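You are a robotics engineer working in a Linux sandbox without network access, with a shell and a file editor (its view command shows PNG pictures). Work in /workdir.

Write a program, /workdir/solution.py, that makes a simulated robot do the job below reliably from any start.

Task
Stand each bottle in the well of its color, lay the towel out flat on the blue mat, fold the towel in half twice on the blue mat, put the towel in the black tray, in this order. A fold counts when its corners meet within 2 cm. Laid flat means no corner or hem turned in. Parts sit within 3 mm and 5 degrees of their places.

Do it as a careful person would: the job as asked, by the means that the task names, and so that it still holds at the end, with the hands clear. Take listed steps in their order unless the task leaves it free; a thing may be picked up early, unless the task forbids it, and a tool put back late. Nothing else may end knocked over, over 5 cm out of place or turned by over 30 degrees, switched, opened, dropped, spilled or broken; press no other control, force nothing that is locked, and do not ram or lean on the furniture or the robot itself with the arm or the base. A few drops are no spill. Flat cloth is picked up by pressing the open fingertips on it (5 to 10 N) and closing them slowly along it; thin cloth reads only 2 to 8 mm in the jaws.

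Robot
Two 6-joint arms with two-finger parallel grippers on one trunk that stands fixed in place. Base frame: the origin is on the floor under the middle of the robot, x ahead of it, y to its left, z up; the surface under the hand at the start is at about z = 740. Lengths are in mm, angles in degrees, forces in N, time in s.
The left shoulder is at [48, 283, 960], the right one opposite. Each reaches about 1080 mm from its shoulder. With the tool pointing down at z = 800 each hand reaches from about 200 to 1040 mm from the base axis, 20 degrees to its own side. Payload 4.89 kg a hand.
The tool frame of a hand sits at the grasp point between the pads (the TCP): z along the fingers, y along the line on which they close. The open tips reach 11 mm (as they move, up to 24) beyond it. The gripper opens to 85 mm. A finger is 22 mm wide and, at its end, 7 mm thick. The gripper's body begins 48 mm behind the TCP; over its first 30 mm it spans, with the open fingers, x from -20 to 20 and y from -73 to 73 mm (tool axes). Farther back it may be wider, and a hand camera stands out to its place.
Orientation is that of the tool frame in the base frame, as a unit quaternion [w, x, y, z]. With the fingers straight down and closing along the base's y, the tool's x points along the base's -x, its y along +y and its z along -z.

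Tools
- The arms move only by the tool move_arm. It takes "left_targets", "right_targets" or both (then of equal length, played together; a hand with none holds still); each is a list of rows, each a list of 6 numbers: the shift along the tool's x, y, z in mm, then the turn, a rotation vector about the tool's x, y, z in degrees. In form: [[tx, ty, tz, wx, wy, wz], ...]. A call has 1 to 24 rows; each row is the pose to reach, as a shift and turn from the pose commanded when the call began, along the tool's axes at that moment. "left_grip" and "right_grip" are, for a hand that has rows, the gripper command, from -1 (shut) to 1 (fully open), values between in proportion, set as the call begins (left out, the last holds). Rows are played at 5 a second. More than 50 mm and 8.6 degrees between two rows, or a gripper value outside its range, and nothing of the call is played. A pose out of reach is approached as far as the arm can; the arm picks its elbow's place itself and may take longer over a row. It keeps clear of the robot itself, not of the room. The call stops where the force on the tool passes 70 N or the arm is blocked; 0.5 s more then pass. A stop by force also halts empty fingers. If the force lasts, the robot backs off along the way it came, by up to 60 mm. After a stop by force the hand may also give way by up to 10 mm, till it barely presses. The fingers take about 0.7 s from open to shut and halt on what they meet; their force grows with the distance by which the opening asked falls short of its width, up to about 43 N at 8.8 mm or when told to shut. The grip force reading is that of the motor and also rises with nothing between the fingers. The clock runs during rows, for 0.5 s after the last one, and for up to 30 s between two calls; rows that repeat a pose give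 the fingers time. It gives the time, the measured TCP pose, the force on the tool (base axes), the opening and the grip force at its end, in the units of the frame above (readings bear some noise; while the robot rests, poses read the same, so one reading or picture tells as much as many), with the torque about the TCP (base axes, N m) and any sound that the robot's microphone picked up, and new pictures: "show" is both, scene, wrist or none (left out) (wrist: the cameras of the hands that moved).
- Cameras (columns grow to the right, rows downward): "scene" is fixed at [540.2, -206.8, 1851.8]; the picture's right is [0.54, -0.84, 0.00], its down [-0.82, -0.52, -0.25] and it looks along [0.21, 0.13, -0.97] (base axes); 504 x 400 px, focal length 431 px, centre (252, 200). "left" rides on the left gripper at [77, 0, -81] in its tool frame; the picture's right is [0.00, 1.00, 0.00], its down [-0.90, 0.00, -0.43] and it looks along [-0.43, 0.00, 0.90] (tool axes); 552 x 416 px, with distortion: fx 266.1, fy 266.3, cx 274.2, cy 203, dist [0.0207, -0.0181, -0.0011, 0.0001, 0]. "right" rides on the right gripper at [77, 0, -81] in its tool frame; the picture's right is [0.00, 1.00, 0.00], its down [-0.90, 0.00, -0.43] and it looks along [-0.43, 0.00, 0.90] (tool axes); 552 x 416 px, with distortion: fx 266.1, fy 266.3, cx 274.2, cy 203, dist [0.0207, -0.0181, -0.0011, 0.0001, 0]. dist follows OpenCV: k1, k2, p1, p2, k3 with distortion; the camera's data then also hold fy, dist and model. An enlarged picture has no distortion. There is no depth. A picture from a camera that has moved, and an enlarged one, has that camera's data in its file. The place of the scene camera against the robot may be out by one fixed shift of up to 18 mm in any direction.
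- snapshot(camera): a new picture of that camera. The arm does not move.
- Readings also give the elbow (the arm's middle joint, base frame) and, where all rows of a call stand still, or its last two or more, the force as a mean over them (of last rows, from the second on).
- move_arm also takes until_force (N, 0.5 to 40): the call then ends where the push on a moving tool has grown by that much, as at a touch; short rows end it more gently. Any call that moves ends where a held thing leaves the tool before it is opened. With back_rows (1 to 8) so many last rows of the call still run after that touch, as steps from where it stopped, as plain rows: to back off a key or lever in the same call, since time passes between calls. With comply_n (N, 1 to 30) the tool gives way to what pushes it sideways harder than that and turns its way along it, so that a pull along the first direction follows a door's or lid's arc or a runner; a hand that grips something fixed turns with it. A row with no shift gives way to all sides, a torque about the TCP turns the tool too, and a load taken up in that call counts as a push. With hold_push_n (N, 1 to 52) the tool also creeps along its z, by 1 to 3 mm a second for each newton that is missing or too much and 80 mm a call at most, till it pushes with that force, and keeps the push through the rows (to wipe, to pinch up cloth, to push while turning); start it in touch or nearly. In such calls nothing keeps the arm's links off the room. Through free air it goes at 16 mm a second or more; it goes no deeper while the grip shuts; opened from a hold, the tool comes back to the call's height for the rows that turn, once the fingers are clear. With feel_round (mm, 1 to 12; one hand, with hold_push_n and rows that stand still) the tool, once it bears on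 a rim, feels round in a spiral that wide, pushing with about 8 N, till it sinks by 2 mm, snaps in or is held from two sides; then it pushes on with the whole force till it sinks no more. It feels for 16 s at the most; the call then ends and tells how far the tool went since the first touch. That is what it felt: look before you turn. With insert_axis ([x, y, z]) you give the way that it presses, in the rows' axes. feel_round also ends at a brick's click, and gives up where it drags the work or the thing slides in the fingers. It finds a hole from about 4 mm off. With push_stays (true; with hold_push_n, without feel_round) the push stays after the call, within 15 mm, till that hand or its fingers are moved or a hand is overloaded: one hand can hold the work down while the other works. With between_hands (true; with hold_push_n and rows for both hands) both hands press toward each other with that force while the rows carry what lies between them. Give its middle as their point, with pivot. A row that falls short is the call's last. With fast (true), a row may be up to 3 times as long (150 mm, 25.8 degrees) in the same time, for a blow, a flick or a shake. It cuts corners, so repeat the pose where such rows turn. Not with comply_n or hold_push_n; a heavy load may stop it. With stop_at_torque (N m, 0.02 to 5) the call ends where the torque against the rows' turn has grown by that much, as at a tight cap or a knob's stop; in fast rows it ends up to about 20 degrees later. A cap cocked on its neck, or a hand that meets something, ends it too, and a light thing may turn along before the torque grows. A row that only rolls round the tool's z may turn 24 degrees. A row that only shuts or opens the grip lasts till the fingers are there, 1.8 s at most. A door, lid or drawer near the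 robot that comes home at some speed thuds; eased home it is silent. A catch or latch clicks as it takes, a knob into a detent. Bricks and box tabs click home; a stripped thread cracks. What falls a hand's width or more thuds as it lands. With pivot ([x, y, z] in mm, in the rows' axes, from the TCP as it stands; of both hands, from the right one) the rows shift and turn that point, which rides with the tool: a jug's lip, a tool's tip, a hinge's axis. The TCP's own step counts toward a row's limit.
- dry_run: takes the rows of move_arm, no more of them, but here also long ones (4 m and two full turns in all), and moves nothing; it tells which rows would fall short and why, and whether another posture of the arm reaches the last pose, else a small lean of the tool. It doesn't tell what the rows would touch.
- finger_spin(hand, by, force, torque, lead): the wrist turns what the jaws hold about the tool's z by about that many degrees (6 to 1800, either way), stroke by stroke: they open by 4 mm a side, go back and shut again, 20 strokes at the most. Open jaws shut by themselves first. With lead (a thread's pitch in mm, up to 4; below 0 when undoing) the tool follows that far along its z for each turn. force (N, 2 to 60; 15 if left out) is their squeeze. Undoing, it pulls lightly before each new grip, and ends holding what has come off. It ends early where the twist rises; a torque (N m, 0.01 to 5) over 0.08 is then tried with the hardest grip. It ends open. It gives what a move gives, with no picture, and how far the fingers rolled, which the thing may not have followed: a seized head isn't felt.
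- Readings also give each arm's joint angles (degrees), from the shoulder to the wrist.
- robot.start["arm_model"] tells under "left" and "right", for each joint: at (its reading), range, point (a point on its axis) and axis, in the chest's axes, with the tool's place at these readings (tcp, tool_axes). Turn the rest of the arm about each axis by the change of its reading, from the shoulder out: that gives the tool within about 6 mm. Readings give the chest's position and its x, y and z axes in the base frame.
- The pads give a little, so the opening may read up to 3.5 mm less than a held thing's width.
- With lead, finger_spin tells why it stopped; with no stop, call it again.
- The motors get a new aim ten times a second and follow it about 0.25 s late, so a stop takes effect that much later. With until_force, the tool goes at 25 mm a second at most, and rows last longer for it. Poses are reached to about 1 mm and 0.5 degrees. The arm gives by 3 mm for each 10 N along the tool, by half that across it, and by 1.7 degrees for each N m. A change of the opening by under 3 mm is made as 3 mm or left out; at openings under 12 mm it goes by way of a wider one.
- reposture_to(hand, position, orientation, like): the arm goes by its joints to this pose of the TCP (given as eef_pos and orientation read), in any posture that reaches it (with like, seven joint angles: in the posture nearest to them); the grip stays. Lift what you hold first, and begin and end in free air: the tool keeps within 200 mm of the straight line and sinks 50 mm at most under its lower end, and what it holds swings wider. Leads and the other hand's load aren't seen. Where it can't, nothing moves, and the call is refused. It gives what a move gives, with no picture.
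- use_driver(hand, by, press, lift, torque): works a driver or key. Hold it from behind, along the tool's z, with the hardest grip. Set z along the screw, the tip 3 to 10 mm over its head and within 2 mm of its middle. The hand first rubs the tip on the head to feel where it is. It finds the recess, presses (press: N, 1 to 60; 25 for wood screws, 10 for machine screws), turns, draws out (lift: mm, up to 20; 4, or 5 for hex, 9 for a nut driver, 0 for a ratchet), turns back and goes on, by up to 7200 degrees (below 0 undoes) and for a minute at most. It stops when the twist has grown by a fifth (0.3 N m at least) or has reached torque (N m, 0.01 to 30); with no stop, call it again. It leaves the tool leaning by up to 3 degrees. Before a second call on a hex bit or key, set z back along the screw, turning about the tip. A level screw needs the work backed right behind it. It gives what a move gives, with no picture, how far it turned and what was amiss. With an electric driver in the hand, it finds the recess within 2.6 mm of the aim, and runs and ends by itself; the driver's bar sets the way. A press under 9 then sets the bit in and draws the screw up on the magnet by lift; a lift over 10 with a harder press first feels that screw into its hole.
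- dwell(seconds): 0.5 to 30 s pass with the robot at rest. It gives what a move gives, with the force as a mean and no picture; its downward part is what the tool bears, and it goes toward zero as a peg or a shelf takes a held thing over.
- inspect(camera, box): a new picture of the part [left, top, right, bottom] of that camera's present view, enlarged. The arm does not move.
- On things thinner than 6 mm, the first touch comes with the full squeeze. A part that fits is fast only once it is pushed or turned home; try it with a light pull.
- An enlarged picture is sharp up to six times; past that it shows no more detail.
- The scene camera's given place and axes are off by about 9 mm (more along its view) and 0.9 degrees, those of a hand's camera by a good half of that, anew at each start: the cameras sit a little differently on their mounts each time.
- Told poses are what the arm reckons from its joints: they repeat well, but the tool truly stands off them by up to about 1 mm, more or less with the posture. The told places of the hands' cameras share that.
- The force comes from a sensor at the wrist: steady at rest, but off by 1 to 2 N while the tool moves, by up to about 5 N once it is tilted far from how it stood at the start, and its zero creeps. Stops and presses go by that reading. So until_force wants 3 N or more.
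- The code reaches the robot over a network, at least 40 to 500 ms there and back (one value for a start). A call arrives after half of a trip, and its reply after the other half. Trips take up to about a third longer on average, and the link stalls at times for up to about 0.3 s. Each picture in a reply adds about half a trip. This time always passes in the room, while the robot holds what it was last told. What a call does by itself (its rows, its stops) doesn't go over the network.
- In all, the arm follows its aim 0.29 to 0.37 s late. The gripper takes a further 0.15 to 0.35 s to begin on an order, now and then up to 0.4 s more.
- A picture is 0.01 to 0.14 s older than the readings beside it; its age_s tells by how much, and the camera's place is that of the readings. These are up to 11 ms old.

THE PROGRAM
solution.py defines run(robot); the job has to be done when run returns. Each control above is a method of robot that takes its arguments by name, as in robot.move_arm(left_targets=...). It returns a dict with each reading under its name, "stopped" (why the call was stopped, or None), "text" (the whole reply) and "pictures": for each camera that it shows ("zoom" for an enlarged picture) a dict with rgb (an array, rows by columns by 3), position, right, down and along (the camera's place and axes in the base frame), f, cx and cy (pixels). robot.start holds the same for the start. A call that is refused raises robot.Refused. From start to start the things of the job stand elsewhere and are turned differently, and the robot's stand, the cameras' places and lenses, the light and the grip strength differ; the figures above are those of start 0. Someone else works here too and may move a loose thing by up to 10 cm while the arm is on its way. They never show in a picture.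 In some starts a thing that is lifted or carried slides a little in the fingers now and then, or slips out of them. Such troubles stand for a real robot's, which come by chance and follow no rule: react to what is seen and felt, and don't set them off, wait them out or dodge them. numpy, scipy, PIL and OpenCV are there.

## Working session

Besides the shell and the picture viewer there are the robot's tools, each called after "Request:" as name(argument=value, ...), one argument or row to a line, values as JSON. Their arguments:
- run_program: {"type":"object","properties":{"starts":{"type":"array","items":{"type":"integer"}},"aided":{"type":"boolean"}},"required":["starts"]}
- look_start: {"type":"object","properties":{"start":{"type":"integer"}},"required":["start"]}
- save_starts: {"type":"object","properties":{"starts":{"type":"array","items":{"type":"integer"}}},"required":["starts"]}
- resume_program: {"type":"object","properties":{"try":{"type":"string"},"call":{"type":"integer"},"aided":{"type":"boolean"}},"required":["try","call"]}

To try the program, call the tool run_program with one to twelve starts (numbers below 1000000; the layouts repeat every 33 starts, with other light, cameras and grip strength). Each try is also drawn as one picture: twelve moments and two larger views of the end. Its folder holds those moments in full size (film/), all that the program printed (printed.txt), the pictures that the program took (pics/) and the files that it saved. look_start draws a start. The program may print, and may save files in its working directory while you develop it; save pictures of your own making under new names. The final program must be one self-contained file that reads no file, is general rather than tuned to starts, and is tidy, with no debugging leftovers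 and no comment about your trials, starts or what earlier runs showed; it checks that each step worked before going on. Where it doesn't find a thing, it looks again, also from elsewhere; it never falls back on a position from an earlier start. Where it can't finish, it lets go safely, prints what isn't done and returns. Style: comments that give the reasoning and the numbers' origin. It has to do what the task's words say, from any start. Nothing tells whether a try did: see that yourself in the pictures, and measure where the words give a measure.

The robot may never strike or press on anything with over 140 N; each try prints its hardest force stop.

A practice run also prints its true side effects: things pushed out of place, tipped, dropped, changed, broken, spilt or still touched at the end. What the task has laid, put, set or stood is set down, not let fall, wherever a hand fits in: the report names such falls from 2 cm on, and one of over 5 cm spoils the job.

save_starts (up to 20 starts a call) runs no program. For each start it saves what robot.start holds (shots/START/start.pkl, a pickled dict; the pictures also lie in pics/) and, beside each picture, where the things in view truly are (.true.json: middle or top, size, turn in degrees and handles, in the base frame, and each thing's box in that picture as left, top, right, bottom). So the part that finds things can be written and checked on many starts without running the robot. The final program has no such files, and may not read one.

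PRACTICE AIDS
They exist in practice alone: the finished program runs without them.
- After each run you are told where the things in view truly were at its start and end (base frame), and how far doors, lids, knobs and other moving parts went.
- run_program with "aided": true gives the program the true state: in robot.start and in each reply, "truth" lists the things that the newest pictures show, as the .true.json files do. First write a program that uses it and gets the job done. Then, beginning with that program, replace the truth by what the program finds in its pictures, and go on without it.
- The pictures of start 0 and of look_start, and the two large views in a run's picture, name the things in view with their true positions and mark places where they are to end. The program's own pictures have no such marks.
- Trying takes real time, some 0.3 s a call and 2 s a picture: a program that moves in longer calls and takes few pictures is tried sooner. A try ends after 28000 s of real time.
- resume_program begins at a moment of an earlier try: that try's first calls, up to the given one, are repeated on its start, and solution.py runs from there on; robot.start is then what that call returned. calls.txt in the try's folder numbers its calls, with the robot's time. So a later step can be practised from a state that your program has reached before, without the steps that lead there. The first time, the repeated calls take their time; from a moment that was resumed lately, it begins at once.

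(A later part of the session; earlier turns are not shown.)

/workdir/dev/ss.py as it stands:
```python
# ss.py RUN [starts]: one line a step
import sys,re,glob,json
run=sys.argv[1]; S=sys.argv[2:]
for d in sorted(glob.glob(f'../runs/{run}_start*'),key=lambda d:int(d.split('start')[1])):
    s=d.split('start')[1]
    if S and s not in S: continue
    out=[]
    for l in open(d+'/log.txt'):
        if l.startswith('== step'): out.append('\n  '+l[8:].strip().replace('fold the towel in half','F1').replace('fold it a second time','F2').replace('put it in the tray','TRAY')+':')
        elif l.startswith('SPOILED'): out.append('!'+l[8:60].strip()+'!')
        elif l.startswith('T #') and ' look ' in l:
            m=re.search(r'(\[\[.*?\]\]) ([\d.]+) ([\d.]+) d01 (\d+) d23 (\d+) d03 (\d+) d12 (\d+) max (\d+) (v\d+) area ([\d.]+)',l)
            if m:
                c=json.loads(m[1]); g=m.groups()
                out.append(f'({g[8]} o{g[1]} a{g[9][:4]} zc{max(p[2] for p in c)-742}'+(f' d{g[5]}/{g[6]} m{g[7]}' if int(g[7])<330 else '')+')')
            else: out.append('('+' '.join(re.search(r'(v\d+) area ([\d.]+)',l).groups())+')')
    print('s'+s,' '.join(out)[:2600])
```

```bash
cd /workdir/dev; cat parts/00_head.py parts/35_cloth_vision.py parts/60_cloth.py
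```

```text
import itertools
from typing import NamedTuple

import cv2
import numpy as np
from scipy.optimize import least_squares
from scipy.spatial.transform import Rotation
# ---------------------------------------------------------------- seeing the towel

TOWEL_SIZE = np.array([296.0, 396.0])   # measured lying flat; the stripes run the long way
LAYER = 1.2                             # thickness of the cloth, by feel
TOWEL_RGB = (212.0, 200.0, 170.0)
STRIPE_INSET = 15.0                     # the outer stripes run 11.5 and 18.5 mm from the long hems


def is_beige(rgb):
    """The towel's ground: its red is 1.06 of its green and 1.25 of its blue. The arms are greyer."""
    red, green, blue = np.moveaxis(rgb, -1, 0)
    return (red > 0.96 * green) & (red < 1.2 * green) & (red > 1.13 * blue) & (red < 1.55 * blue) & (red > 70)


def is_pale(rgb):
    """The mat's and the table's red is 0.7 of their green: this limit lies half way to the
    towel's, and so marks a blurred hem in its middle."""
    return (rgb[..., 0] > 0.93 * rgb[..., 1]) & (rgb[..., 0] > 48)


class Corner(NamedTuple):
    point: np.ndarray
    inward: np.ndarray      # halves its angle
    hem: np.ndarray         # along the side that has a stripe beside it: the long hem
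    angle: float
    score: float            # 1 if it looks like one of the towel's own corners, 0 if not at all

    @property
    def across(self):
        """Square to the long hem, into the cloth."""
        return left_of(self.hem) * np.sign(cross(self.hem, self.inward))

    @property
    def short_hem(self):
        return 2 * (self.inward @ self.hem) * self.inward - self.hem


class Outline:
    """The towel as one view shows it from above, on a grid of millimetres from `low` to `high`.
    `allowed` tells where it can lie: the floor, the caddy and the card are beige too."""

    def __init__(self, view, low, high, allowed, z):
        self.view, self.low, self.z, self.allowed = view, np.floor(low), z, allowed
        xy = np.stack(np.meshgrid(*[np.arange(a, b) for a, b in zip(self.low, high)]), -1)
        colors = view.color_at(at_height(xy, z))
        colors[view.burnt_at(at_height(xy, z))] = TOWEL_RGB
        usable = allowed(xy) & (view.label_at(at_height(xy, z)) != UNSEEN)
        sure = cv2.morphologyEx((is_beige(colors) & usable).astype(np.uint8), cv2.MORPH_OPEN, disc(3))
        self.beige = is_pale(colors) & usable & (cv2.dilate(sure, disc(13)) > 0)
        # The stripes are as blue as the mat and 6 mm wide: closing the gaps takes them in.
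        count, parts = cv2.connectedComponents(cv2.morphologyEx(self.beige.astype(np.uint8), cv2.MORPH_CLOSE, disc(13)))
        # What else is pale on the table has no stripes.
        sizes = np.minimum(np.bincount(parts[sure > 0], minlength=count),
                           30 * np.bincount(parts[colors[..., 2] > colors[..., 0]], minlength=count))
        sizes[0] = 0
        self.points, self.corners, self.area = np.zeros((0, 2)), [], 0.0
        if sizes.max() > 1000:
            contour = max(cv2.findContours((parts == sizes.argmax()).astype(np.uint8), cv2.RETR_EXTERNAL,
                                           cv2.CHAIN_APPROX_NONE)[0], key=len)
            self._trace(contour[:, 0].astype(float) + self.low)

    def _trace(self, points):
        """Spaces the outline's points evenly, anticlockwise, and finds its corners."""
        points = sum(np.roll(points, k, 0) for k in range(-2, 3)) / 5
        signed = cross(points, np.roll(points, -1, 0)).sum() / 2
        points = points if signed > 0 else points[::-1]
        lengths = np.r_[0, np.cumsum(np.linalg.norm(np.diff(points, axis=0), axis=1))]
        points = np.stack([np.interp(np.arange(lengths[-1]), lengths, c) for c in points.T], 1)
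        self.normals = -left_of(unit(np.roll(points, -4, 0) - np.roll(points, 4, 0)))
        self.points, self.area = points + 0.5 * self.normals, abs(signed) + len(points) / 2
        self.centre = (points.min(0) + points.max(0)) / 2
        ahead, behind = unit(np.roll(points, -24, 0) - points), unit(np.roll(points, 24, 0) - points)
        angles = np.degrees(np.arctan2(cross(ahead, behind), (ahead * behind).sum(1))) % 360
        sharpest = np.min([np.roll(angles, k) for k in range(-22, 23)], 0)
        self.corners = [self._corner(i) for i in np.flatnonzero((angles == sharpest) & (angles < 140))]

    def _corner(self, index):
        tip = self.points[index]
        sides = [self.points.take(index + way * np.arange(5, 36), 0, mode="wrap") for way in (1, -1)]
        a, b = (unit(side[-12:].mean(0) - side[:12].mean(0)) for side in sides)
        angle = np.degrees(np.arctan2(cross(a, b), a @ b)) % 360
        if not 30 < angle < 150:
            return Corner(tip, unit(sides[0][-1] + sides[1][-1] - 2 * tip), a, angle, 0.0)
        meeting = sides[0].mean(0) + a * cross(sides[1].mean(0) - sides[0].mean(0), b) / cross(a, b)
        blunt = dist(meeting, tip)
        score, hem, _ = max((self._striped(meeting, a, b), a, 0), (self._striped(meeting, b, a), b, 1), key=lambda s: s[0])
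        score *= np.interp(abs(angle - 90), [15, 45], [1, 0.3]) * np.interp(blunt, [5, 14], [1, 0.3])
        return Corner(meeting if blunt < 6 else tip, unit(a + b), hem, angle, float(score))

    def _beige_share(self, points):
        u, v = np.rint(points - self.low).astype(int).T
        return self.beige[v.clip(0, len(self.beige) - 1), u.clip(0, self.beige.shape[1] - 1)].mean()

    def _striped(self, corner, hem, other):
        """How well the cloth shows a stripe at its proper distance from this side of a corner."""
        def beige(insets):
            spots = grid(np.arange(7, 42, 2), insets)
            return self._beige_share(corner + other * (spots[:, 1:] / abs(cross(hem, other))) + hem * spots[:, :1])

        return max(beige([inset - 7]) * (1 - beige([inset])) * beige([inset + 9, inset + 18])
                   for inset in STRIPE_INSET + around(5, 1))

    def stripe_runs_on(self, corner):
        """How much of a corner's stripe still shows 110 to 190 mm on, from 0 to 1."""
        steps = np.arange(110, 190, 2.0)[:, None]
        lines = [corner.point + corner.across * (STRIPE_INSET + shift) + steps * turned(corner.hem, turn)
                 for shift, turn in grid(around(8, 2), around(10, 1))]
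        return max((1 - self._beige_share(line)) * self._beige_share(line + 12 * corner.across)
                   * self._beige_share(line - 8 * corner.across) for line in lines)

    def __bool__(self):
        return bool(self.area > 2500)

    def open_share(self):
        """Share of the outline that borders on the bare table or mat, or runs along the table's edge,
        and is not cut short by something in the way."""
        beyond = [self.points + self.normals * out for out in (5, 12)]
        labels = [self.view.label_at(at_height(points, self.z)) for points in beyond]
        return float((np.isin(labels, (TABLE, MAT)).any(0) | (~self.allowed(beyond[0]) & (self.normals[:, 0] < -0.7))).mean())

    def extreme(self, direction):
        return self.points[np.argmax(self.points @ direction)]

    def corner_near(self, point, within):
        near = [corner for corner in self.corners if dist(corner.point, point) < within]
        return min(near, key=lambda corner: dist(corner.point, point) - 15 * corner.score, default=None)

    def covers(self, point):
        return bool(self) and cv2.pointPolygonTest(self.points.astype(np.float32), tuple(map(float, point)), True) > -5

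    def box(self, about=0.0):
        """The smallest rectangle round it: pose (x, y, turn within 45 degrees of `about`) and size."""
        turn = about + wrap(cv2.minAreaRect(self.points.astype(np.float32))[2] - about, 90)
        points = turned(self.points, -turn)
        return np.r_[turned((points.min(0) + points.max(0)) / 2, turn), turn], np.ptp(points, axis=0)

    def extents(self, about=0.0):
        """Its extents along the two sides of that rectangle (columns), at 13 stations (rows)."""
        pose, size = self.box(about)
        points = local(self.points, pose)
        return np.array([[np.ptp(points[np.abs(points[:, 1 - k] - share * size[1 - k]) < 4, k]) for k in (0, 1)]
                         for share in np.linspace(-0.4, 0.4, 13)])

    def four_corners(self):
        """Near right, far right, far left, near left; those that are blunt score nothing."""
        found = []
        for outward in polar(self.box()[0][2] + np.array([-135, -45, 45, 135])):
            tip = self.extreme(outward)
            found.append(self.corner_near(tip, 12) or Corner(tip, -outward, left_of(outward), 180.0, 0.0))
        return found

    def box_corners(self):
        """Those of the rectangle round it, in the same order."""
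        pose, size = self.box()
        return placed(np.array([[-1, -1], [1, -1], [1, 1], [-1, 1]]) * size / 2, pose)

    def side_at(self, point, outward, half_length=10.0):
        """Where the outline crosses the line through `point` in the direction `outward`."""
        offsets = self.points - point
        near = (np.abs(cross(outward, offsets)) < half_length) & (self.normals @ outward > 0.3)
        return point + outward * np.median(offsets[near] @ outward) if near.any() else None
# ---------------------------------------------------------------- handling cloth

class Spoiled(Exception):
    """The towel is not as the next move needs it: it has to be put down and looked at anew."""


def tip_pose(xy, z, yaw, tilt, width):
    """The hand with the middle of its fingertips over `xy` and their lowest edges at height z.
    It leans about the line on which the fingers close, so that both touch."""
    axes = tool_axes(yaw, tilt)
    return Pose(at_height(xy, z + FINGER_HALF * abs(axes[2, 0])) - tip_reach(width) * axes[:, 2], axes)


# Cloth buckles readily along its threads but badly on the bias. So a corner is pinched square to a
# hem: FLAP is left between that hem and the outer finger, END between the other and their middle.
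PINCH, FLAP, END = 48.0, 9.0, 14.0
DEEP = FLAP + PINCH / 2
NEAR, ASIDE = -170.0, 12.0      # place of the flat towel's near hem from the mat's middle: away from the caddy


def edge_pose(xy, z, inward, tilt, width):
    """The same with the tips leaned `inward` and their lowest edges on `xy`."""
    return tip_pose(xy + inward * FINGER_HALF * np.cos(np.radians(tilt)), z, heading(inward), tilt, width)


class Cloth:
    """Looking at the towel, and what the hands can do to it."""

    PUSH = 8.0     # the task advises 5 to 10 N for pinching up cloth

    def __init__(self, bench):
        self.bench, self.body = bench, bench.body
        self.holding = set()
        self.misses = 0     # looks in a row that found no towel

    @property
    def mat(self):
        return self.bench.poses["mat"][:2]

    # ---- looking

    def allowed(self, xy):
        bench = self.bench
        on_table = (xy[..., 0] > bench.near_edge + 4) & (xy[..., 0] < self.mat[0] + MAT_SIZE[0] / 2 + 25)
        return (on_table | bench.inside("tray", TRAY_SIZE, xy, 40)) & ~bench.inside("caddy", CADDY_SIZE, xy, 15)

    def outline(self, view, about=None, margin=60.0, z=MAT_Z + 2 * LAYER):
        """The towel in a view: near the points `about`, or anywhere on the table."""
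        if about is None:
            about = self.mat + [[-200, -600], [220, 650]]
        about = np.reshape(about, (-1, 2))
        return Outline(view, about.min(0) - margin, about.max(0) + margin, self.allowed, z)

    def look(self):
        """The whole towel, from the scene camera, or from a hand where that does not show it all."""
        self.bench.park([hand for hand in HANDS if hand not in self.holding], rest=1)
        whole = self.body.view("scene")
        rough = self.outline(whole)
        about = rough.points if rough else self.mat + [[-200, -250], [200, 550]]
        frame = grid(*np.stack([about.min(0) - 40, about.max(0) + 40], 1))
        best = self.outline(self.body.close_up(whole, at_height(frame, MAT_Z)), about)
        if not self.holding and not (best and best.open_share() > 0.9 and best.centre[1] < self.mat[1] + 250):
            best = self.look_closer(best)
        self.misses = 0 if best else self.misses + 1
        if not best:
            raise (Spoiled if self.misses < 3 else GiveUp)("the towel was not found")
        noted(best)  #DEV
        return best

    def look_closer(self, best):
        for spot in ([best.centre] if best else []) + [self.mat + [0, y] for y in (0, 380, -380)]:
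            hand = "left" if spot[1] > self.mat[1] - 100 else "right"
            self.bench.park([other for other in HANDS if other != hand])
            outline = self.outline(self.bench.look_from({hand: (spot[0] + 10, spot[1], 1060, 0)})[hand])
            if outline and (outline.open_share() > 0.9 or not best or outline.area > best.area):
                best = outline
            if best and best.open_share() > 0.8:
                break
        return best

    def corner_seen(self, hand, corner, within):
        """A corner as the hand's camera shows it now, or None."""
        outline = self.outline(self.body.view(hand), corner.point + 30 * corner.inward, 100)
        near = [c for c in outline.corners if dist(c.point, corner.point) < within and c.inward @ corner.inward > 0.7]
        seen = min(near, key=lambda c: dist(c.point, corner.point) - 20 * c.score, default=None)
        log("near look", hand, corner.point, corner.score, "->", seen and (seen.point, round(seen.angle), round(seen.score, 2)))  #DEV
        return seen

    def confirm(self, hand, points):
        """Makes sure, just before the fingers go to it, that the outline still runs through these points."""
        outline = self.outline(self.body.view(hand), points, 100)
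        gaps = [np.linalg.norm(outline.points - point, axis=1).min() if outline else np.inf for point in points]
        log("confirm", np.array(gaps))  #DEV
        if max(gaps) > 18:
            raise Spoiled("the towel has been moved")

    def overhangs(self, outline):
        return np.sum(outline.points[:, 0] < self.bench.near_edge + 12) > 150

    # ---- planning

    def fits(self, hand, pose, width):
        """Gap round the hand at this pose; negative if it cannot come down there."""
        arm = self.body.arms[hand]
        if not (arm.reaches(pose) and arm.reaches(pose.backed(70))):
            return -1.0
        return self.bench.clearance(pose.point + hand_points(width) @ pose.axes.T)

    def best_touch(self, hand, options, width):
        """The best pose for pressing the fingertips on the cloth, and its option; None if there is
        none. An option is a spot, a yaw, a cost, and the turn that the roll joint must have left."""
        best, best_cost = None, np.inf
        for option, tilt in itertools.product(options, (0, 12, -12, 24, -24, 36, -36)):
            xy, yaw, cost, turn = option[:4]
            pose = tip_pose(xy, float(self.bench.surface_z(xy)) + LAYER, yaw, tilt, width)
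            room = self.fits(hand, pose, width) if cost + abs(tilt) < best_cost else -1.0
            if room > 5:
                roll = self.body.arms[hand].posture(pose)[3]
                total = cost + abs(tilt) + 4 * max(0, 20 - room) + 4 * max(0, abs(roll - turn) - 130) + abs(roll) / 20
                if total < best_cost:
                    best, best_cost = (pose, option), total
        return best

    def touch_pose(self, hand, xy, width):
        """A pose for pressing on this spot at any yaw, or None."""
        best = self.best_touch(hand, [(xy, yaw, 0, 0) for yaw in range(-150, 180, 30)], width)
        return best and best[0]

    # ---- doing

    def approach(self, poses, width, look=True, above=70):
        """Brings the fingers above these poses, from where the cameras show what they will meet."""
        if self.bench.travel({hand: pose.backed(above) for hand, pose in poses.items()}, height=920.0,
                             widths=dict.fromkeys(poses, width), rest=1, show="wrist" if look else None):
            raise Spoiled("the hand did not get to the towel")

    def press(self, hands, push):
        """Lets the fingertips creep down till they all press with about this force."""
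        for _ in range(5):
            self.body.stay(hands, rows=4, hold_push_n=push)
            if all(-self.body.force(hand) @ self.body.pose(hand).axes[:, 2] > 0.7 * push for hand in hands):
                return
        raise Spoiled("the fingers found nothing to press on")

    def touch(self, poses, push):
        """Comes down along the fingers, which leaves the cloth where it is, and presses."""
        if self.body.move({hand: [pose.backed(by) for by in (55, 15, 2)] for hand, pose in poses.items()}, step=20, rest=1):
            raise Spoiled("the hand was stopped on its way down")
        self.press(list(poses), push)

    def pinch(self, poses, width, lag=0):
        """Closes the pressing fingers bit by bit: they go no deeper while they shut, yet their
        tips move out by up to 6 mm, and the push has to follow. The left hand may `lag` some bits behind."""
        self.touch(poses, self.PUSH)
        self.holding |= set(poses)
        bits = int(np.ceil(width / 14))
        for bit in range(1, bits + lag + 1):
            left = {hand: bits - bit + lag * (hand == "left") for hand in poses}
            self.body.stay(list(poses), hold_push_n=self.PUSH,
                           widths={hand: width * np.clip(n / bits, 0, 1) for hand, n in left.items()})
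        self.check_hold("the fingers closed on nothing")

    def check_hold(self, otherwise, least=0.7):
        """A pinch of cloth reads 1.2 mm or more; empty fingers read none."""
        if min(self.body.width(hand) for hand in self.holding) < least:
            raise Spoiled(otherwise)

    def carry(self, paths, **options):
        """Moves with the towel in hand, and makes sure that it is still there."""
        stopped = self.body.move(paths, **options)
        if stopped and "until_force" not in options:
            raise Spoiled(stopped)
        self.check_hold("the towel slipped from the fingers")
        return stopped

    def span(self):
        return dist(*(self.body.pose(hand).tip for hand in HANDS))

    def pull_taut(self, apart):
        """Draws the hands toward these poses till the towel pulls. Returns their distance, less the
        8 mm that they run on while the stop takes effect."""
        taut = self.carry(apart, step=4, until_force=3.5)
        log("span", self.span() - 8, taut)  #DEV
        if not taut:
            raise Spoiled("the towel never came taut")
        return self.span() - 8

    def let_go(self, hands, width=45.0):
        self.body.stay(hands, rows=2, widths=dict.fromkeys(hands, width))
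        self.withdraw(hands)

    def release(self, hands, outward, width, then=()):
        """Lets go of an edge that has been laid down. The hands move `outward` as they open, so
        that the inner fingers stay put and don't rub the top layer. They may `then` go on through
        stations (way outward, height) to tip over what they held."""
        held = {hand: self.body.pose(hand) for hand in hands}
        self.body.move({hand: pose.shifted(at_height((width / 2 - 8) * outward, 3.0)) for hand, pose in held.items()},
                       step=6, rest=2, widths=dict.fromkeys(hands, width))
        peek(self.body, "opened")  #DEV
        if then:
            self.body.move({hand: [self.body.arms[hand].nearest(pose.shifted(at_height(-way * outward, MAT_Z + z - pose.tip[2]))) for way, z in then]
                            for hand, pose in held.items()}, step=8)
        self.withdraw(hands)

    def withdraw(self, hands, **options):
        self.holding -= set(hands)
        self.body.move({hand: [self.body.pose(hand).backed(by) for by in (30, 70)] for hand in hands}, step=20, **options)

    def wipe(self, strokes):
        """Presses the fingertips on the cloth and drags it along: hand -> (pose, shift).
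        Fingers that catch are stopped, and go on after they have eased off."""
        self.touch({hand: pose for hand, (pose, _) in strokes.items()}, self.PUSH)
        goals = {hand: self.body.pose(hand).shifted(at_height(shift, 0.0)) for hand, (_, shift) in strokes.items()}
        for _ in range(5):
            if not self.body.move({hand: goal.raised_to(self.body.pose(hand).point[2]) for hand, goal in goals.items()},
                                  step=7, rest=1, hold_push_n=self.PUSH, until_force=25.0):
                break
            self.press(list(strokes), self.PUSH)
        self.body.move({hand: self.body.pose(hand).shifted(15 * UP) for hand in strokes}, step=10)

    def shifted_tips(self, shift):
        """The holding hands with their fingertips shifted alike, leaned anew where reach wants it."""
        poses = {hand: self.body.pose(hand).shifted(shift) for hand in HANDS if hand in self.holding}
        for hand, pose in poses.items():
            arm = self.body.arms[hand]
            if not arm.reaches(pose, spare=25):
                poses[hand] = arm.leaning(pose.tip, arm.coordinates(self.body.pose(hand))[6])
        return poses

    def put_down(self, on_mat=False):
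        """Lets down whatever the hands may still hold, and frees them. The opening does not
        prove a hand empty, so none opens before it is down."""
        hands = [hand for hand in HANDS if hand in self.holding]
        if not hands:
            return
        tips = np.array([self.body.pose(hand).tip for hand in hands])
        middle, below = tips.mean(0), at_height(tips, MAT_Z + 20)
        if on_mat or middle[2] > MAT_Z + 150 or self.bench.clearance(below) < 45 or below[:, 0].min() < self.bench.near_edge + 30:
            self.bench.park([hand for hand in HANDS if hand not in hands])
            high = max(middle[2], 1000.0 if len(hands) == 2 else 1150.0)    # from one hand it hangs longer
            way = [at_height(middle, high), at_height(self.mat + [40, 100], high), at_height(self.mat + [-90, 100], MAT_Z + 20)]
        else:
            way = [at_height(middle, min(middle[2], MAT_Z + 20))]
        for point in way:       # one call each, as a call ends where the towel leaves a hand
            for _ in range(2):
                now = np.mean([self.body.pose(hand).tip for hand in hands], axis=0)
                if dist(now, point) > 8:
                    self.body.move(self.shifted_tips(point - now), step=30)
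        self.let_go(hands)
```

```bash
cd /workdir/dev; cat parts/70_spread.py parts/75_hem.py
```

```text
# ---------------------------------------------------------------- step 2: opening the towel out

class Spreader:
    """Gravity sorts the towel out. Hung from one corner, its lowest point is the opposite one;
    stretched between those two and laid down, it shows the other two; and hung from the ends of
    a long hem, it can be laid open. How far the hands get apart tells which corners they hold."""

    INSET = 33.0        # of the pinch on a tip of the heap
    HANG_Z = 1045.0     # the towel then hangs just clear of the table

    def __init__(self, cloth):
        self.cloth, self.bench, self.body = cloth, cloth.bench, cloth.body
        self.yaws = {}      # at which each hand's corner points to the other hand
        self.used = {}      # how much of the long hem each hand's pinch takes up
        self.failed = []    # tips that could not be got hold of since the towel last moved
        self.twisted = False

    # ---- corners

    def grip(self, hand, corner):
        """Square to a hem if it is a clean corner, else across the tip, or askew where room or reach
        want it. Returns the pose, and the option with the length of hem that it uses; or None."""
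        ways = [(self.INSET * corner.inward, heading(corner.inward) + skew, 40 + abs(skew), corner.inward, 40.0)
                for skew in around(45, 15)]
        if corner.score > 0.5:
            ways += [(END * corner.hem + DEEP * corner.short_hem, heading(corner.hem), 0, corner.hem, END),
                     (END * corner.short_hem + DEEP * corner.hem, heading(corner.short_hem), 10, corner.hem, FLAP + PINCH)]
        options = [(corner.point + offset, yaw + flip, cost, wrap(-90 * SIDE[hand] - heading(body)), used)
                   for offset, yaw, cost, body, used in ways for flip in (0, 180)]
        return self.cloth.best_touch(hand, sorted(options, key=lambda option: option[2]), PINCH)

    def long_hem(self, outline):
        """Two of the towel's own corners whose long hems run toward each other, or None."""
        best, best_score = None, 0.5
        for left, right in itertools.permutations(outline.corners, 2):
            line = right.point - left.point
            if (line[1] < 0 and 290 < np.linalg.norm(line) < 410 and left.across @ right.across > 0
                    and min(unit(line) @ left.hem, -unit(line) @ right.hem) > 0.75):
                score = min(left.score, right.score) * np.interp(np.linalg.norm(line), [290, 385], [0.6, 1.0])
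                if score > best_score and self.grip("left", left) and self.grip("right", right):
                    best, best_score = {"left": left, "right": right}, score
        return best

    def take(self, corners):
        """Pinches a corner with each of these hands, after a near look at it."""
        self.failed += [corner.point for corner in corners.values()]
        grips = {hand: self.grip(hand, corner) for hand, corner in corners.items()}
        if not all(grips.values()):
            raise Spoiled("a corner is out of reach")
        self.cloth.approach({hand: pose for hand, (pose, _) in grips.items()}, PINCH)
        for hand, corner in corners.items():
            seen, spot = self.cloth.corner_seen(hand, corner, 25), grips[hand][1][0]
            if seen:
                grips[hand] = self.grip(hand, seen) or grips[hand]
            elif not self.cloth.outline(self.body.view(hand), spot, 100).covers(spot):
                raise Spoiled("the towel has been moved")
            _, yaw, _, turn, self.used[hand] = grips[hand][1]
            self.yaws[hand] = yaw + turn
        self.cloth.pinch({hand: pose for hand, (pose, _) in grips.items()}, PINCH)

    def holding_at(self, hand, xy, z):
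        return self.body.arms[hand].leaning(at_height(xy, z), self.yaws[hand])

    def spread_to(self, stations, span):
        """Ways for both hands, `span` apart along y, through stations (x, y from the mat's middle, z)."""
        return {hand: [self.holding_at(hand, self.cloth.mat + [x, y + SIDE[hand] * span / 2], z) for x, y, z in stations]
                for hand in HANDS}

    # ---- moves

    def open_heap(self, outline):
        """Starts from the likeliest corner that the left hand reaches."""
        def promise(corner):    # a tip that stands out from the heap is likely to lie in one layer
            tried = sum(dist(corner.point, point) < 25 for point in self.failed)
            return corner.score + dist(corner.point, outline.centre) / 300 - corner.angle / 400 - tried

        corner = next((c for c in sorted(outline.corners, key=promise, reverse=True) if self.grip("left", c)), None)
        if corner is None:
            return self.fetch(outline)
        self.bench.park(["right"])
        for left_to_try in (3, 2, 1, 0):
            self.take({"left": corner})
            corner, length = self.draw_out()
            # Only from one corner to the opposite one is the towel this long.
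            if length > 422 or not left_to_try:
                break
            self.cloth.let_go(["left"])
        self.take({"right": corner})
        self.lay_open()

    def lay_again(self, outline):
        self.take(self.long_hem(outline))
        self.lay_open()

    def draw_out(self):
        """The left hand hangs the towel up and lays it out along y, drawing it 25 mm farther than
        it can be long, so that the end lies flat. Returns that end and its distance."""
        start = np.array([self.cloth.mat[0] - 45, max(self.cloth.mat[1] - 60, -120)])
        lift = [self.cloth.shifted_tips(by * UP)["left"] for by in (40, 200)]
        self.cloth.carry({"left": lift + [self.holding_at("left", start + [0, y], 1190) for y in (250, 0)]}, step=35, rest=3)
        self.cloth.carry({"left": [self.holding_at("left", start + [0, y], z)
                                   for y, z in ((15, 1140), (230, 880), (400, 785), (480, 762))]}, step=30)
        self.failed, self.twisted = [], False
        outline, tip = self.cloth.look(), self.body.pose("left").tip[:2]
        ends = [corner for corner in outline.corners if corner.point[1] < tip[1] - 150]
        if not ends:
            raise Spoiled("the towel did not hang out")
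        end = max(ends, key=lambda corner: dist(corner.point, tip) + 40 * corner.score)
        log("drawn", round(dist(end.point, tip)), round(end.score, 2))  #DEV
        return end, dist(end.point, tip)

    def fetch(self, outline):
        """The right hand brings a towel that lies beyond the left one's reach back to the mat."""
        self.bench.park(["left"])
        pose = self.cloth.touch_pose("right", outline.points.mean(0), PINCH)
        if not pose:
            raise GiveUp("the towel lies out of reach")
        self.cloth.approach({"right": pose}, PINCH, look=False)
        self.cloth.pinch({"right": pose}, PINCH)
        self.cloth.put_down(on_mat=True)

    def lay_open(self):
        """Changes corners till the hands hold a long hem, and lays the towel down from it."""
        for _ in range(3):
            span = self.stretch()
            log("expected", TOWEL_SIZE[1] - sum(self.used.values()))  #DEV
            if abs(span + sum(self.used.values()) - TOWEL_SIZE[1]) < 21:
                return self.lay_over_edge(span)
            self.change_corner(span)
        raise Spoiled("no long hem was got hold of")

    def lay_over_edge(self, span):
        """The free hem meets the mat first, and the hands draw toward the robot, some 70 mm farther
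        than the towel hangs, which drags it smooth. On the table the pinches would leave the held
        hem pleated or tucked under; so it is let go past the near edge, where it hangs straight."""
        edge = self.bench.near_edge - self.cloth.mat[0]
        way = self.spread_to([(edge + x, ASIDE, z) for x, z in (
            (300, self.HANG_Z), (300, 1000), (285, 965), (120, 820), (40, 775), (-25, 760))], span)
        self.cloth.carry({hand: path[:1] for hand, path in way.items()}, step=30, rest=4)
        self.cloth.carry({hand: path[1:] for hand, path in way.items()}, step=24)
        # Lying open, four fifths of it are on the table. A twisted one would slide off.
        self.twisted = self.cloth.look().area < 0.55 * TOWEL_SIZE.prod()
        if self.twisted:
            raise Spoiled("the towel does not lie open")
        self.cloth.let_go(HANDS, 30.0)

    def stretch(self):
        """Lifts the towel and draws the hands apart till it pulls. Returns their distance."""
        middle = [(-40, 70, self.HANG_Z)]
        # Rising by different ways, the hands must not get farther apart than they are.
        lift, up = self.cloth.shifted_tips(110 * UP), self.spread_to(middle, min(self.cloth.span() - 25, 380))
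        self.cloth.carry({hand: [lift[hand], *up[hand]] for hand in HANDS}, step=30, rest=2)
        return self.cloth.pull_taut(self.spread_to(middle, 520))

    def change_corner(self, span):
        """Lays the towel down toward the robot, so that its free corners trail. The long hem of
        each runs to one of the hands: that hand holds on, and the other takes the corner.
        The corner of the upper layer is best, as the lower one would twist the towel."""
        self.cloth.carry(self.spread_to([(65, 90, 1000), (55, 90, 940), (-70, 90, 810), (-150, 90, 758)], span), step=25)
        outline, choices = self.cloth.look(), []
        for corner, (keeper, taker) in itertools.product(outline.corners, (HANDS, HANDS[::-1])):
            line = self.body.pose(keeper).tip[:2] - corner.point
            length = np.linalg.norm(line)
            if corner.score > 0.35 and 270 < length < 410 and unit(line) @ corner.hem > 0.7 and self.grip(taker, corner):
                choices.append((corner.score + outline.stripe_runs_on(corner) - abs(length - 355) / 100, taker, corner))
        log("choices", [(round(c[0], 2), c[1], c[2].point) for c in choices])  #DEV
        if not choices:
            raise Spoiled("no free corner shows")
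        _, taker, corner = max(choices, key=lambda choice: choice[0])
        self.cloth.let_go([taker])
        self.take({taker: corner})
# ---------------------------------------------------------------- judging and finishing the flat towel

class Smoother:
    """Tells whether the towel lies flat, and draws it from the table's edge onto the mat."""

    def __init__(self, cloth):
        self.cloth, self.bench, self.body = cloth, cloth.bench, cloth.body

    @staticmethod
    def sides(corners):
        """Lengths of the right, far, left and near side, less what they are on a flat towel."""
        return np.array([dist(corners[k].point, corners[(k + 1) % 4].point) - TOWEL_SIZE[k % 2] for k in range(4)])

    def is_open(self, outline):
        """All four corners show, and it lies on the mat: the rest can be wiped out."""
        corners = outline.four_corners()
        return (min(corner.score for corner in corners) > 0.5 and outline.area > 0.85 * TOWEL_SIZE.prod()
                and (np.abs(self.sides(corners)) < 40).all() and abs(outline.box()[0][2]) < 12
                and self.on_mat(outline))

    def is_flat(self, outline):
        """A corner or hem that is turned in takes away a sharp, striped corner or at least 15 mm
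        of the towel's length or breadth. A smooth one measures 98 % of its area."""
        corners = outline.four_corners()
        return (self.is_open(outline) and min(corner.score for corner in corners) > 0.7
                and self.sides(corners).min() > -12 and (outline.extents() - TOWEL_SIZE).min() > -14
                and outline.area > 0.96 * TOWEL_SIZE.prod())

    def on_mat(self, outline):
        return self.bench.inside("mat", MAT_SIZE, outline.points).all()

    def wants_drawing(self, outline):
        """It lies open, but not yet all on the mat."""
        return outline.box()[1][1] > 0.75 * TOWEL_SIZE[1] and (
            self.cloth.overhangs(outline) or outline.area > 0.93 * TOWEL_SIZE.prod() and not self.on_mat(outline))

    def draw_onto_mat(self, outline):
        """Presses the shut fingertips on the two far corners and slides them to their places. The
        fingers hold the cloth better than the mat does, and the rest of the towel trails behind."""
        far = {}
        for hand, corner, proper in zip(("right", "left"), outline.four_corners()[1:3], outline.box_corners()[1:3]):
            blunt = corner.score < 0.7 and dist(corner.point, proper) < 35
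            far[hand] = (proper, np.array([32, 42])) if blunt else (corner.point, np.array([16, 24]))
        half = dist(far["left"][0], far["right"][0]) / 2
        strokes = {}
        for hand, (point, inset) in far.items():
            goal = self.cloth.mat + [NEAR + TOWEL_SIZE[0], ASIDE + SIDE[hand] * (half + 2)]
            best = self.cloth.best_touch(hand, [(goal - inset * [1, SIDE[hand]], yaw, 0, 0) for yaw in around(30, 30)], 0.0)
            if not best:
                raise Spoiled("the far hem is out of reach")
            strokes[hand] = best[0].shifted(at_height(point - goal, 0.0)), goal - point
        log("wipe", [s for _, s in strokes.values()])  #DEV
        self.cloth.approach({hand: pose for hand, (pose, _) in strokes.items()}, 0.0)
        for hand, (pose, _) in strokes.items():
            self.check_under(hand, pose)
        self.cloth.wipe(strokes)

    def turned_corners(self, outline):
        """Where an otherwise flat towel lacks a corner: its proper place, and the way inward."""
        if outline.area < 0.96 * TOWEL_SIZE.prod() or (outline.extents() - TOWEL_SIZE).min() < -14:
            return []
        corners = outline.four_corners()
        shortest = np.minimum(self.sides(corners), np.roll(self.sides(corners), 1))
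        inward = polar(outline.box()[0][2] + np.array([45, 135, -135, -45]))
        return [(proper, way) for corner, proper, short, way in zip(corners, outline.box_corners(), shortest, inward)
                if corner.score <= 0.7 or short <= -12 and dist(corner.point, proper) > 12]

    def turn_back(self, outline):
        """The shut fingertips skim outward over a turned-up corner, which tips it back, and then
        press out its crease; that runs about 17 mm from the tip."""
        for proper, inward in self.turned_corners(outline):
            hand = "left" if inward[1] < 0 else "right"
            crease, run_up = proper + 16 * inward, at_height(40 * inward, 0.0)
            best = self.cloth.best_touch(hand, [(crease, heading(inward) + turn, 0, 0) for turn in (90, -90)], 0.0)
            if not best:
                raise Spoiled("a turned corner is out of reach")
            start = best[0].shifted(run_up)
            self.bench.park([other for other in HANDS if other != hand])
            self.cloth.approach({hand: start}, 0.0)
            self.check_under(hand, start)
            self.cloth.touch({hand: start}, 4.0)
            skimming = self.body.pose(hand).shifted(3 * UP)
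            self.body.move({hand: [skimming, skimming.shifted(-run_up)]}, step=6, rest=1)
            peek(self.body, "skimmed")  #DEV
            self.cloth.press([hand], 12.0)
            self.cloth.withdraw([hand])

    def check_under(self, hand, pose):
        if not self.cloth.outline(self.body.view(hand), pose.tip[:2], 100).covers(pose.tip[:2]):
            raise Spoiled("the towel has been moved")
```

```bash
cd /workdir/dev; cat parts/80_fold.py parts/05_dev.py; python3 ss.py 089 49 33 14 3 12
```

```text
# ---------------------------------------------------------------- step 3: the two folds

AHEAD, LEFTWARD = np.eye(2)


def fills(outline, size, under, over, turn=0.0):
    """Whether the outline is a full rectangle of about this size."""
    excess = outline.extents(turn) - size
    log("fills", excess.min(0), np.median(excess, 0), excess.max(0), outline.box(turn)[1] - size, round(outline.area / np.prod(size), 3))  #DEV
    return bool((excess > -np.array(under)).all() and (excess < over).all() and outline.area > 0.88 * np.prod(size))


class FirstFold:
    """Pinched up at both ends of its short middle line and lifted, the towel hangs in two equal
    halves, and is laid down like a sheet. Its corners are never touched. It is laid so that its
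    near end juts out over the table's edge, where the fingers can take both layers by their faces."""

    JUT = 18.0          # twice as much droops and doubles up in the fingers
    NEAR_INSET, FAR_INSET = 10.0, 22.0     # of the leaning fingers' lowest edges, their near ones
    BIAS = 2.0          # toward the upper half, which gains twice that when the pinches open
    WIDTH, LAG = 41.0, 2
    WAY = ((270, 215, 0), (245, 170, 0), (135, 75, -12), (60, 28, -12), (0, 13, -12))

    def __init__(self, cloth):
        self.cloth, self.bench, self.body = cloth, cloth.bench, cloth.body

    def is_done(self, outline):
        on_table = TOWEL_SIZE[0] - self.JUT - 4
        return self.cloth.overhangs(outline) and fills(outline, np.array([on_table, TOWEL_SIZE[1] / 2]), (12, 16), (10, 12))

    def grips(self, near, far, tilt):
        along = unit(far - near)
        spots = {"right": far - self.FAR_INSET * along, "left": near + self.NEAR_INSET * along}
        return {hand: edge_pose(spots[hand] - self.BIAS * left_of(along), MAT_Z + LAYER, along, tilt, self.WIDTH) for hand in HANDS}

    def lean(self, near, far):
        """How far the right hand has to lean to reach the far hem. The left one leans as much,
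        or the wrists would come too near each other."""
        for tilt in range(12, 50, 2):
            if all(self.cloth.fits(hand, pose, self.WIDTH) > 5 for hand, pose in self.grips(near, far, tilt).items()):
                log("tilt", tilt)  #DEV
                return tilt
        raise Spoiled("the far hem is out of reach")

    def hem_middle(self, hand, middle, outward):
        """The middle of a long hem as this hand's camera shows it."""
        inner = middle - 35 * outward
        outline = self.cloth.outline(self.body.view(hand), inner, 260)
        sides = outline and [outline.side_at(inner, way * left_of(outward), 15) for way in (-1, 1)]
        hem = outline and [outline.side_at(inner + way * 70 * left_of(outward), outward, 25) for way in (-1, 1)]
        log("hem middle", hand, middle, sides, hem)  #DEV
        if outline and all(point is not None for point in sides + hem):
            seen = np.mean(sides, 0) + outward * ((np.mean(hem, 0) - inner) @ outward)
            if dist(seen, middle) < 12:
                return seen
        raise Spoiled("the towel has been moved")

    def course(self, turn, stations):
        """The hands' ways when they turn the line between them back by `turn` and carry the near
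        one through the stations (point, swing about that line). A hand that would fall short
        swings as much less or more as it takes."""
        poses = {hand: self.body.pose(hand) for hand in HANDS}
        near = poses["left"].tip
        square, paths = rotation(-turn * UP), {hand: [] for hand in HANDS}
        for (hand, pose), (point, wanted) in itertools.product(poses.items(), stations):
            tip = point + at_height(square @ (pose.tip - near), 0.0)
            options = [Pose.with_tip(tip, rotation([wanted + more, 0, 0]) @ square @ pose.axes) for more in sorted(around(50, 2), key=abs)]
            step = next((option for option in options if self.body.arms[hand].reaches(option)), None)
            if step is None:
                raise Spoiled("the fold is out of reach")
            paths[hand].append(step)
        log("swing", {h: [round(float(np.degrees(np.arcsin(p.axes[1, 2])))) for p in path] for h, path in paths.items()})  #DEV
        return paths

    def place(self):
        """The y of the halved towel's middle: where both hands reach alike, yet on the mat, and so far
        from the bottles that the right hand's camera passes them in the second fold."""
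        return float(np.clip(max(0.0, self.bench.poses["caddy"][1] + 320), *(self.cloth.mat[1] + np.array([-112, 112]))))

    def run(self, outline):
        near_right, far_right, far_left, near_left = (corner.point for corner in outline.four_corners())
        near, far = (near_right + near_left) / 2, (far_right + far_left) / 2
        self.cloth.approach(self.grips(near, far, self.lean(near, far)), self.WIDTH, above=140)
        along = unit(far - near)
        near, far = self.hem_middle("left", near, -along), self.hem_middle("right", far, along)
        self.cloth.pinch(self.grips(near, far, self.lean(near, far)), self.WIDTH, self.LAG)
        shot(self.body, "pinched")  #DEV

        # 176 mm hang down, and a draw of 235 mm to the left pulls the lower half taut.
        along, tip = unit(far - near), self.body.pose("left").tip
        x = self.bench.near_edge - self.JUT + (tip[:2] - near) @ along
        y = self.place() + TOWEL_SIZE[1] / 4 - 18
        stations = [(at_height(tip[:2] - 30 * AHEAD, MAT_Z + 110), 0)] + [
            (np.array([x, y - back, MAT_Z + z]), swing) for back, z, swing in self.WAY]
        paths = self.course(heading(along), stations)
        self.cloth.carry({hand: path[:2] for hand, path in paths.items()}, step=22, rest=4)
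        peek(self.body, "hanging")  #DEV
        self.cloth.carry({hand: path[2:] for hand, path in paths.items()}, step=16, rest=1)
        peek(self.body, "down")  #DEV
        self.cloth.release(HANDS, LEFTWARD, 30.0, then=((-12, 20), (-36, 22)))


class SecondFold:
    """Both hands take the end that juts out, and carry it over to the far end."""

    PITCH = 72.0        # of the fingers from the vertical when they take the end
    TOE_IN = 16.0       # keeps the wrists apart
    INSET = 18.0        # of the fingers' middles from the sides
    HIGH, SHORT, WIDE = 14.0, 9.0, 60.0

    def __init__(self, cloth):
        self.cloth, self.bench, self.body = cloth, cloth.bench, cloth.body

    @staticmethod
    def is_done(outline):
        return fills(outline, TOWEL_SIZE / 2, (14, 18), (16, 14)) and abs(outline.box()[0][2]) < 20

    def pose(self, hand, tip, pitch):
        """With the camera on the outside. A hand that would fall short leans forward."""
        for more in range(0, 30, 2):
            axes = rotation([0, 90 - pitch - more, 0]) @ rotation(-SIDE[hand] * self.TOE_IN * UP) @ tool_axes(-90 * SIDE[hand], 90, 0)
            pose = Pose.with_tip(np.array(tip, float), axes)
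            if self.body.arms[hand].reaches(pose):
                break
        if more: log("lean", hand, pitch + more)  #DEV
        return pose

    def run(self, outline):
        edge, middle = self.bench.near_edge, outline.centre[1]
        ys = {hand: outline.side_at(np.array([edge + 25, middle]), SIDE[hand] * LEFTWARD)[1] - SIDE[hand] * self.INSET for hand in HANDS}
        far = {hand: outline.side_at(np.array([edge + 150, (2 * ys[hand] + middle) / 3]), AHEAD, 20)[0] for hand in HANDS}
        skew = np.mean([outline.side_at(np.array([far[hand] - 20, middle]), SIDE[hand] * LEFTWARD)[1] - ys[hand] for hand in HANDS])
        log("ys", ys, "far", far, "skew", skew)  #DEV

        def at_edge(*stations):
            return {hand: [self.pose(hand, (edge + x, ys[hand], TABLE_Z + z), pitch) for x, z, pitch in stations] for hand in HANDS}

        # The fingers reach 14 mm farther shut than open; they are to end 5 mm short of the table.
        self.bench.travel({hand: path[0] for hand, path in at_edge((-35, 90, 45)).items()}, height=900.0,
                          widths=dict.fromkeys(HANDS, OPEN), rest=1, show="wrist")
        for hand in HANDS:
            self.cloth.confirm(hand, [[far[hand], ys[hand]], [edge + 25, ys[hand] + SIDE[hand] * self.INSET]])
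        if self.body.move(at_edge((-27, -4, self.PITCH), (7, -4, self.PITCH)), step=15, rest=1):
            raise Spoiled("the hands did not get to the towel's end")
        self.body.move(at_edge((-1, 3, self.PITCH)), widths=dict.fromkeys(HANDS, 45.0))
        self.cloth.holding |= set(HANDS)
        self.body.move(at_edge((-5, 3, self.PITCH)), rest=3, widths=dict.fromkeys(HANDS, 0.0))
        peek(self.body, "gripped")  #DEV
        self.cloth.check_hold("the fingers did not get both layers", 1.5)

        def over(*stations):
            """Through stations given in arm's lengths from the middle line; the bend there takes up some cloth."""
            paths = {}
            for hand in HANDS:
                line = far[hand] - TOWEL_SIZE[0] / 2
                length = line - (edge - 5) - self.SHORT
                paths[hand] = [self.pose(hand, (line + share * length, ys[hand] + skew * (share + 1) / 2, MAT_Z + z), pitch)
                               for share, z, pitch in stations]
            return paths

        self.cloth.carry(over((-0.88, 42, 50), (-0.5, 82, 25), (0, 98, 0), (0.5, 75, -10)), step=14)
        self.cloth.carry(over((0.85, 35, -10), (1, self.HIGH, -10)), step=10, rest=2)
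        peek(self.body, "down")  #DEV
        self.cloth.release(HANDS, AHEAD, self.WIDE)
        self.bench.park(["left"])  #DEV
        self.bench.look_from({"right": (far["right"] + 10, ys["right"] + 20, 860, 0)})  #DEV
        peek(self.body, "corner view")  #DEV
import time as _time, pickle as _pickle
_T0 = _time.time()
_NV = [0]
LOGFILE = "log.txt"
np.set_printoptions(precision=1, suppress=True, linewidth=220)


def log(*a):
    if LOGFILE is None:
        print(*a)
        return
    with open(LOGFILE, "a") as f:
        print(*a, file=f)


_CALLS = [0]


def log_state(b, aims, options):
    r = b.state
    extra = [l for l in r["text"].split("\n") if not l.startswith(("clock", "left", "right", "chest"))]
    log(f"  [#{_CALLS[0]} {r['clock']:.1f}s/{_time.time() - _T0:.0f}]",
        *[f"{h[0].upper()}{np.array(r[h + '_eef_pos'])} e{np.array(r[h + '_eef_pos']) - aims[h]} F{np.array(r[h + '_force'])} w{r[h + '_width']}"
          + (f" T{100 * np.array(r[h + '_ft_torque']) @ b.pose(h).axes} lev{np.degrees(b.pose(h).axes[2, 1]):.2f}" if "hold_push_n" in options else "") for h in aims],
        {k: (round(v, 2) if isinstance(v, float) else v) for k, v in options.items()} or "", [e[:90] for e in extra] or r["stopped"] or "")


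class DevStop(BaseException):
    pass


LIMIT = [1e9]


def keep_view(view, picture, b):
    _NV[0] += 1
    view.number = _NV[0]
    if _time.time() - _T0 > LIMIT[0]:
        raise DevStop()
    log(f"  view {_NV[0]} {view.camera}")
    with open(f"v{_NV[0]:03d}.pkl", "wb") as f:
        _pickle.dump(dict(camera=view.camera, picture=picture, fix=b.fixes[view.camera], gain=view.gain,
                          state={**{k: v for k, v in b.state.items() if k != "pictures"}, "truth": _TRUTH[0]}), f)


def truth(b, name):
    for t in _TRUTH[0] or []:
        if name in t["name"]:
            return t.get("own_corners") or (t.get("centre") or t.get("top"), t.get("yaw"), t.get("tilt"))
    return ''


_TRUTH = [None]


class Spy:
    def __init__(self, robot):
        self._r, self.start, self.Refused = robot, robot.start, robot.Refused

    def __getattr__(self, name):
        def call(**k):
            _CALLS[0] += 1
            r = getattr(self._r, name)(**k)
            if r.get("truth"):
                _TRUTH[0] = r["truth"]
            return r
        return call


def tlog(note, *more):
    for t in _TRUTH[0] or []:
        if t["name"] == "towel":
            c = np.array(t["own_corners"])
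            d = np.linalg.norm(c[:, None] - c[None], axis=2)
            return log(f"T #{_CALLS[0]} {note}", c.astype(int).tolist(), t["lies_open"], t["top_z"], "d01 %.0f d23 %.0f d03 %.0f d12 %.0f max %.0f" % (d[0, 1], d[2, 3], d[0, 3], d[1, 2], d.max()), *more)
    log(f"T #{_CALLS[0]} {note} no truth", *more)


def peek(body, note):
    if _TRUTH[0] is not None:
        body.robot.snapshot(camera="scene")
        tlog(note)


def dump_bench(bench):
    _pickle.dump(dict(fixes=bench.body.fixes, poses=bench.poses, near_edge=bench.near_edge, bottles={c: tuple(b) for c, b in bench.bottles.items()},
                      arm_model=bench.body.robot.start["arm_model"]), open("bench.pkl", "wb"))


MAX_STEPS = [14]


def STEP_HOOK(job):
    MAX_STEPS[0] -= 1
    if MAX_STEPS[0] < 0:
        raise DevStop()


def noted(outline):
    if outline:
        tlog("look", f"v{outline.view.number} area {outline.area / TOWEL_SIZE.prod():.3f} open {outline.open_share():.2f}", *outline.box(), outline.extents().min(0), outline.extents().max(0), [(*c.point.round().astype(int).tolist(), round(c.score, 1)) for c in outline.corners])


SHOTS = [False]


def shot(body, note):
    if SHOTS[0]:
        for hand in SHOTS[0]:
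            body._view(hand, body.robot.snapshot(camera=hand)["pictures"][hand])
        tlog(note)
s3 (v40 o0.3 a0.30 zc16 d161/183 m284) 
  open #89: (v43 o0.36 a0.34 zc16) (v46 o0.37 a0.35 zc48) (v50 o0.36 a0.35 zc65) (v53 o0.34 a0.33 zc9) (v56 o0.52 a0.46 zc27) (v59 o0.36 a0.23 zc43) !the towel does not lie open! (v61 o0.33 a0.30 zc15) 
  open #183: (v64 o0.52 a0.51 zc1) (v67 o0.48 a0.48 zc10) (v70 o0.55 a0.58 zc12) (v73 o0.76 a0.63 zc10) (v75 o0.72 a0.63 zc4) 
  draw #245: (v79 o0.98 a0.98 zc5) 
  turn back #256: (v82 o0.99 a0.98 zc5) 
  F1 #266: !the towel has been moved! (v85 o0.99 a0.98 zc5) 
  F1 #270: !the towel has been moved! (v88 o0.99 a0.98 zc5) 
  F1 #274: (v92 o0.52 a0.46 zc6 d6/7 m301) 
  F2 #294: (v97 o0.27 a0.25 zc5 d4/10 m10) 
  TRAY #311: (v102 o0.26 a0.26 zc7 d3/7 m12)
s12 (v42 o0.27 a0.26 zc16 d153/113 m280) 
  open #89: (v45 o0.39 a0.39 zc35 d185/319 m319) (v48 o0.29 a0.28 zc23) (v51 o0.35 a0.35 zc12) (v54 o0.35 a0.35 zc38 d304/313 m316) (v57 o0.33 a0.32 zc34) !the fingers closed on nothing! (v60 o0.37 a0.35 zc39) 
  lay #177: !stopped in row 3 (right hand): the held thing left t! (v64 o0.38 a0.35 zc28) 
  open #192: (v67 o0.29 a0.28 zc40 d183/277 m312) (v70 o0.28 a0.27 zc37) (v73 o0.39 a0.37 zc47) (v76 o0.41 a0.40 zc19) (v79 o0.46 a0.52 zc29) (v82 o0.84 a0.72 zc34) (v84 o0.8 a0.71 zc23) 
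  draw #282: (v88 o1.0 a1.00 zc22) 
  F1 #290: (v92 o0.52 a0.47 zc6 d6/10 m299) 
  F2 #310: (v97 o0.26 a0.24 zc15 d4/12 m16) 
  TRAY #327: (v102 o0.26 a0.26 zc15 d5/10 m16)
s14 (v60 o0.27 a0.26 zc15 d129/79 m251) 
  open #104: (v63 o0.37 a0.37 zc3) (v66 o0.43 a0.43 zc20) (v69 o0.28 a0.26 zc52) (v72 o0.42 a0.42 zc25) (v75 o0.45 a0.40 zc36) (v79 o0.48 a0.32 zc13) !the towel does not lie open! (v81 o0.43 a0.40 zc20) 
  open #200: (v84 o0.43 a0.42 zc24) (v87 o0.43 a0.43 zc15) (v90 o0.44 a0.43 zc16) (v93 o0.59 a0.51 zc13) (v97 o0.6 a0.45 zc14) !the towel does not lie open! (v99 o0.37 a0.34 zc21) 
  open #278: !the fingers closed on nothing! (v102 o0.37 a0.34 zc18) 
  open #290: (v105 o0.33 a0.31 zc14) (v108 o0.46 a0.39 zc14) (v111 o0.56 a0.49 zc19) !no free corner shows! (v113 o0.58 a0.57 zc35) 
  open #334: !stopped in row 16 (left hand): the held thing left t! (v116 o0.49 a0.47 zc15) 
  open #351: (v119 o0.44 a0.42 zc6) (v122 o0.34 a0.31 zc20) (v125 o0.39 a0.37 zc27) (v128 o0.42 a0.38 zc37)
s33 (v38 o0.27 a0.27 zc12 d139/83 m256) 
  open #83: (v41 o0.43 a0.43 zc41) (v44 o0.39 a0.36 zc6) (v47 o0.38 a0.36 zc4) (v50 o0.36 a0.33 zc12) (v53 o0.49 a0.40 zc29) (v56 o0.82 a0.69 zc13) (v58 o0.77 a0.69 zc8) 
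  draw #174: (v62 o1.0 a0.98 zc9) 
  turn back #182: (v65 o0.98 a0.98 zc9) 
  draw #192: (v69 o0.97 a0.97 zc7) 
  draw #200: (v73 o0.97 a0.96 zc7) 
  lay #208: (v77 o0.86 a0.72 zc8) (v79 o0.79 a0.72 zc8) 
  draw #226: (v83 o1.0 a1.00 zc7) 
  F1 #234: (v87 o0.52 a0.46 zc11 d2/21 m296) 
  F2 #254: (v92 o0.26 a0.25 zc13 d3/23 m25) 
  TRAY #271: (v97 o0.26 a0.27 zc15 d4/21 m25)
s49 (v48 o0.28 a0.28 zc14 d139/88 m257) 
  open #100: (v51 o0.27 a0.24 zc28 d128/131 m256) !the fingers closed on nothing! (v55 o0.28 a0.27 zc25 d127/127 m251) 
  open #129: (v58 o0.37 a0.36 zc4 d167/114 m321) (v61 o0.44 a0.41 zc3) (v64 o0.4 a0.38 zc1) (v67 o0.57 a0.57 zc7) (v70 o0.46 a0.43 zc4) (v73 o0.84 a0.71 zc10) (v75 o0.8 a0.71 zc1) 
  draw #221: (v79 o0.98 a0.97 zc15) 
  F1 #229: (v83 o0.52 a0.46 zc6 d8/5 m296) 
  F2 #249: (v88 o0.27 a0.25 zc7 d4/3 m8) 
  TRAY #266: (v93 o0.25 a0.27 zc9 d4/2 m7) (v96 o0.25 a0.29 zc9 d4/2 m7) 
  open #297: (v101 o0.2 a0.18 zc4 d25/17 m168) 
  open #312: (v104 o0.21 a0.19 zc32 d67/57 m280) (v107 o0.29 a0.27 zc36 d140/35 m170) (v110 o0.47 a0.47 zc16) (v113 o0.37 a0.33 zc21) (v116 o0.66 a0.53 zc13) !the towel does not lie open! (v118 o0.52 a0.51 zc1) 
  open #391: (v121 o0.35 a0.33 zc6) !the fingers closed on nothing! (v125 o0.36 a0.33 zc4) 
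  open #421: (v128 o0.37 a0.34 zc12 d142/89 m279) (v131 o0.44 a0.43 zc6)
```

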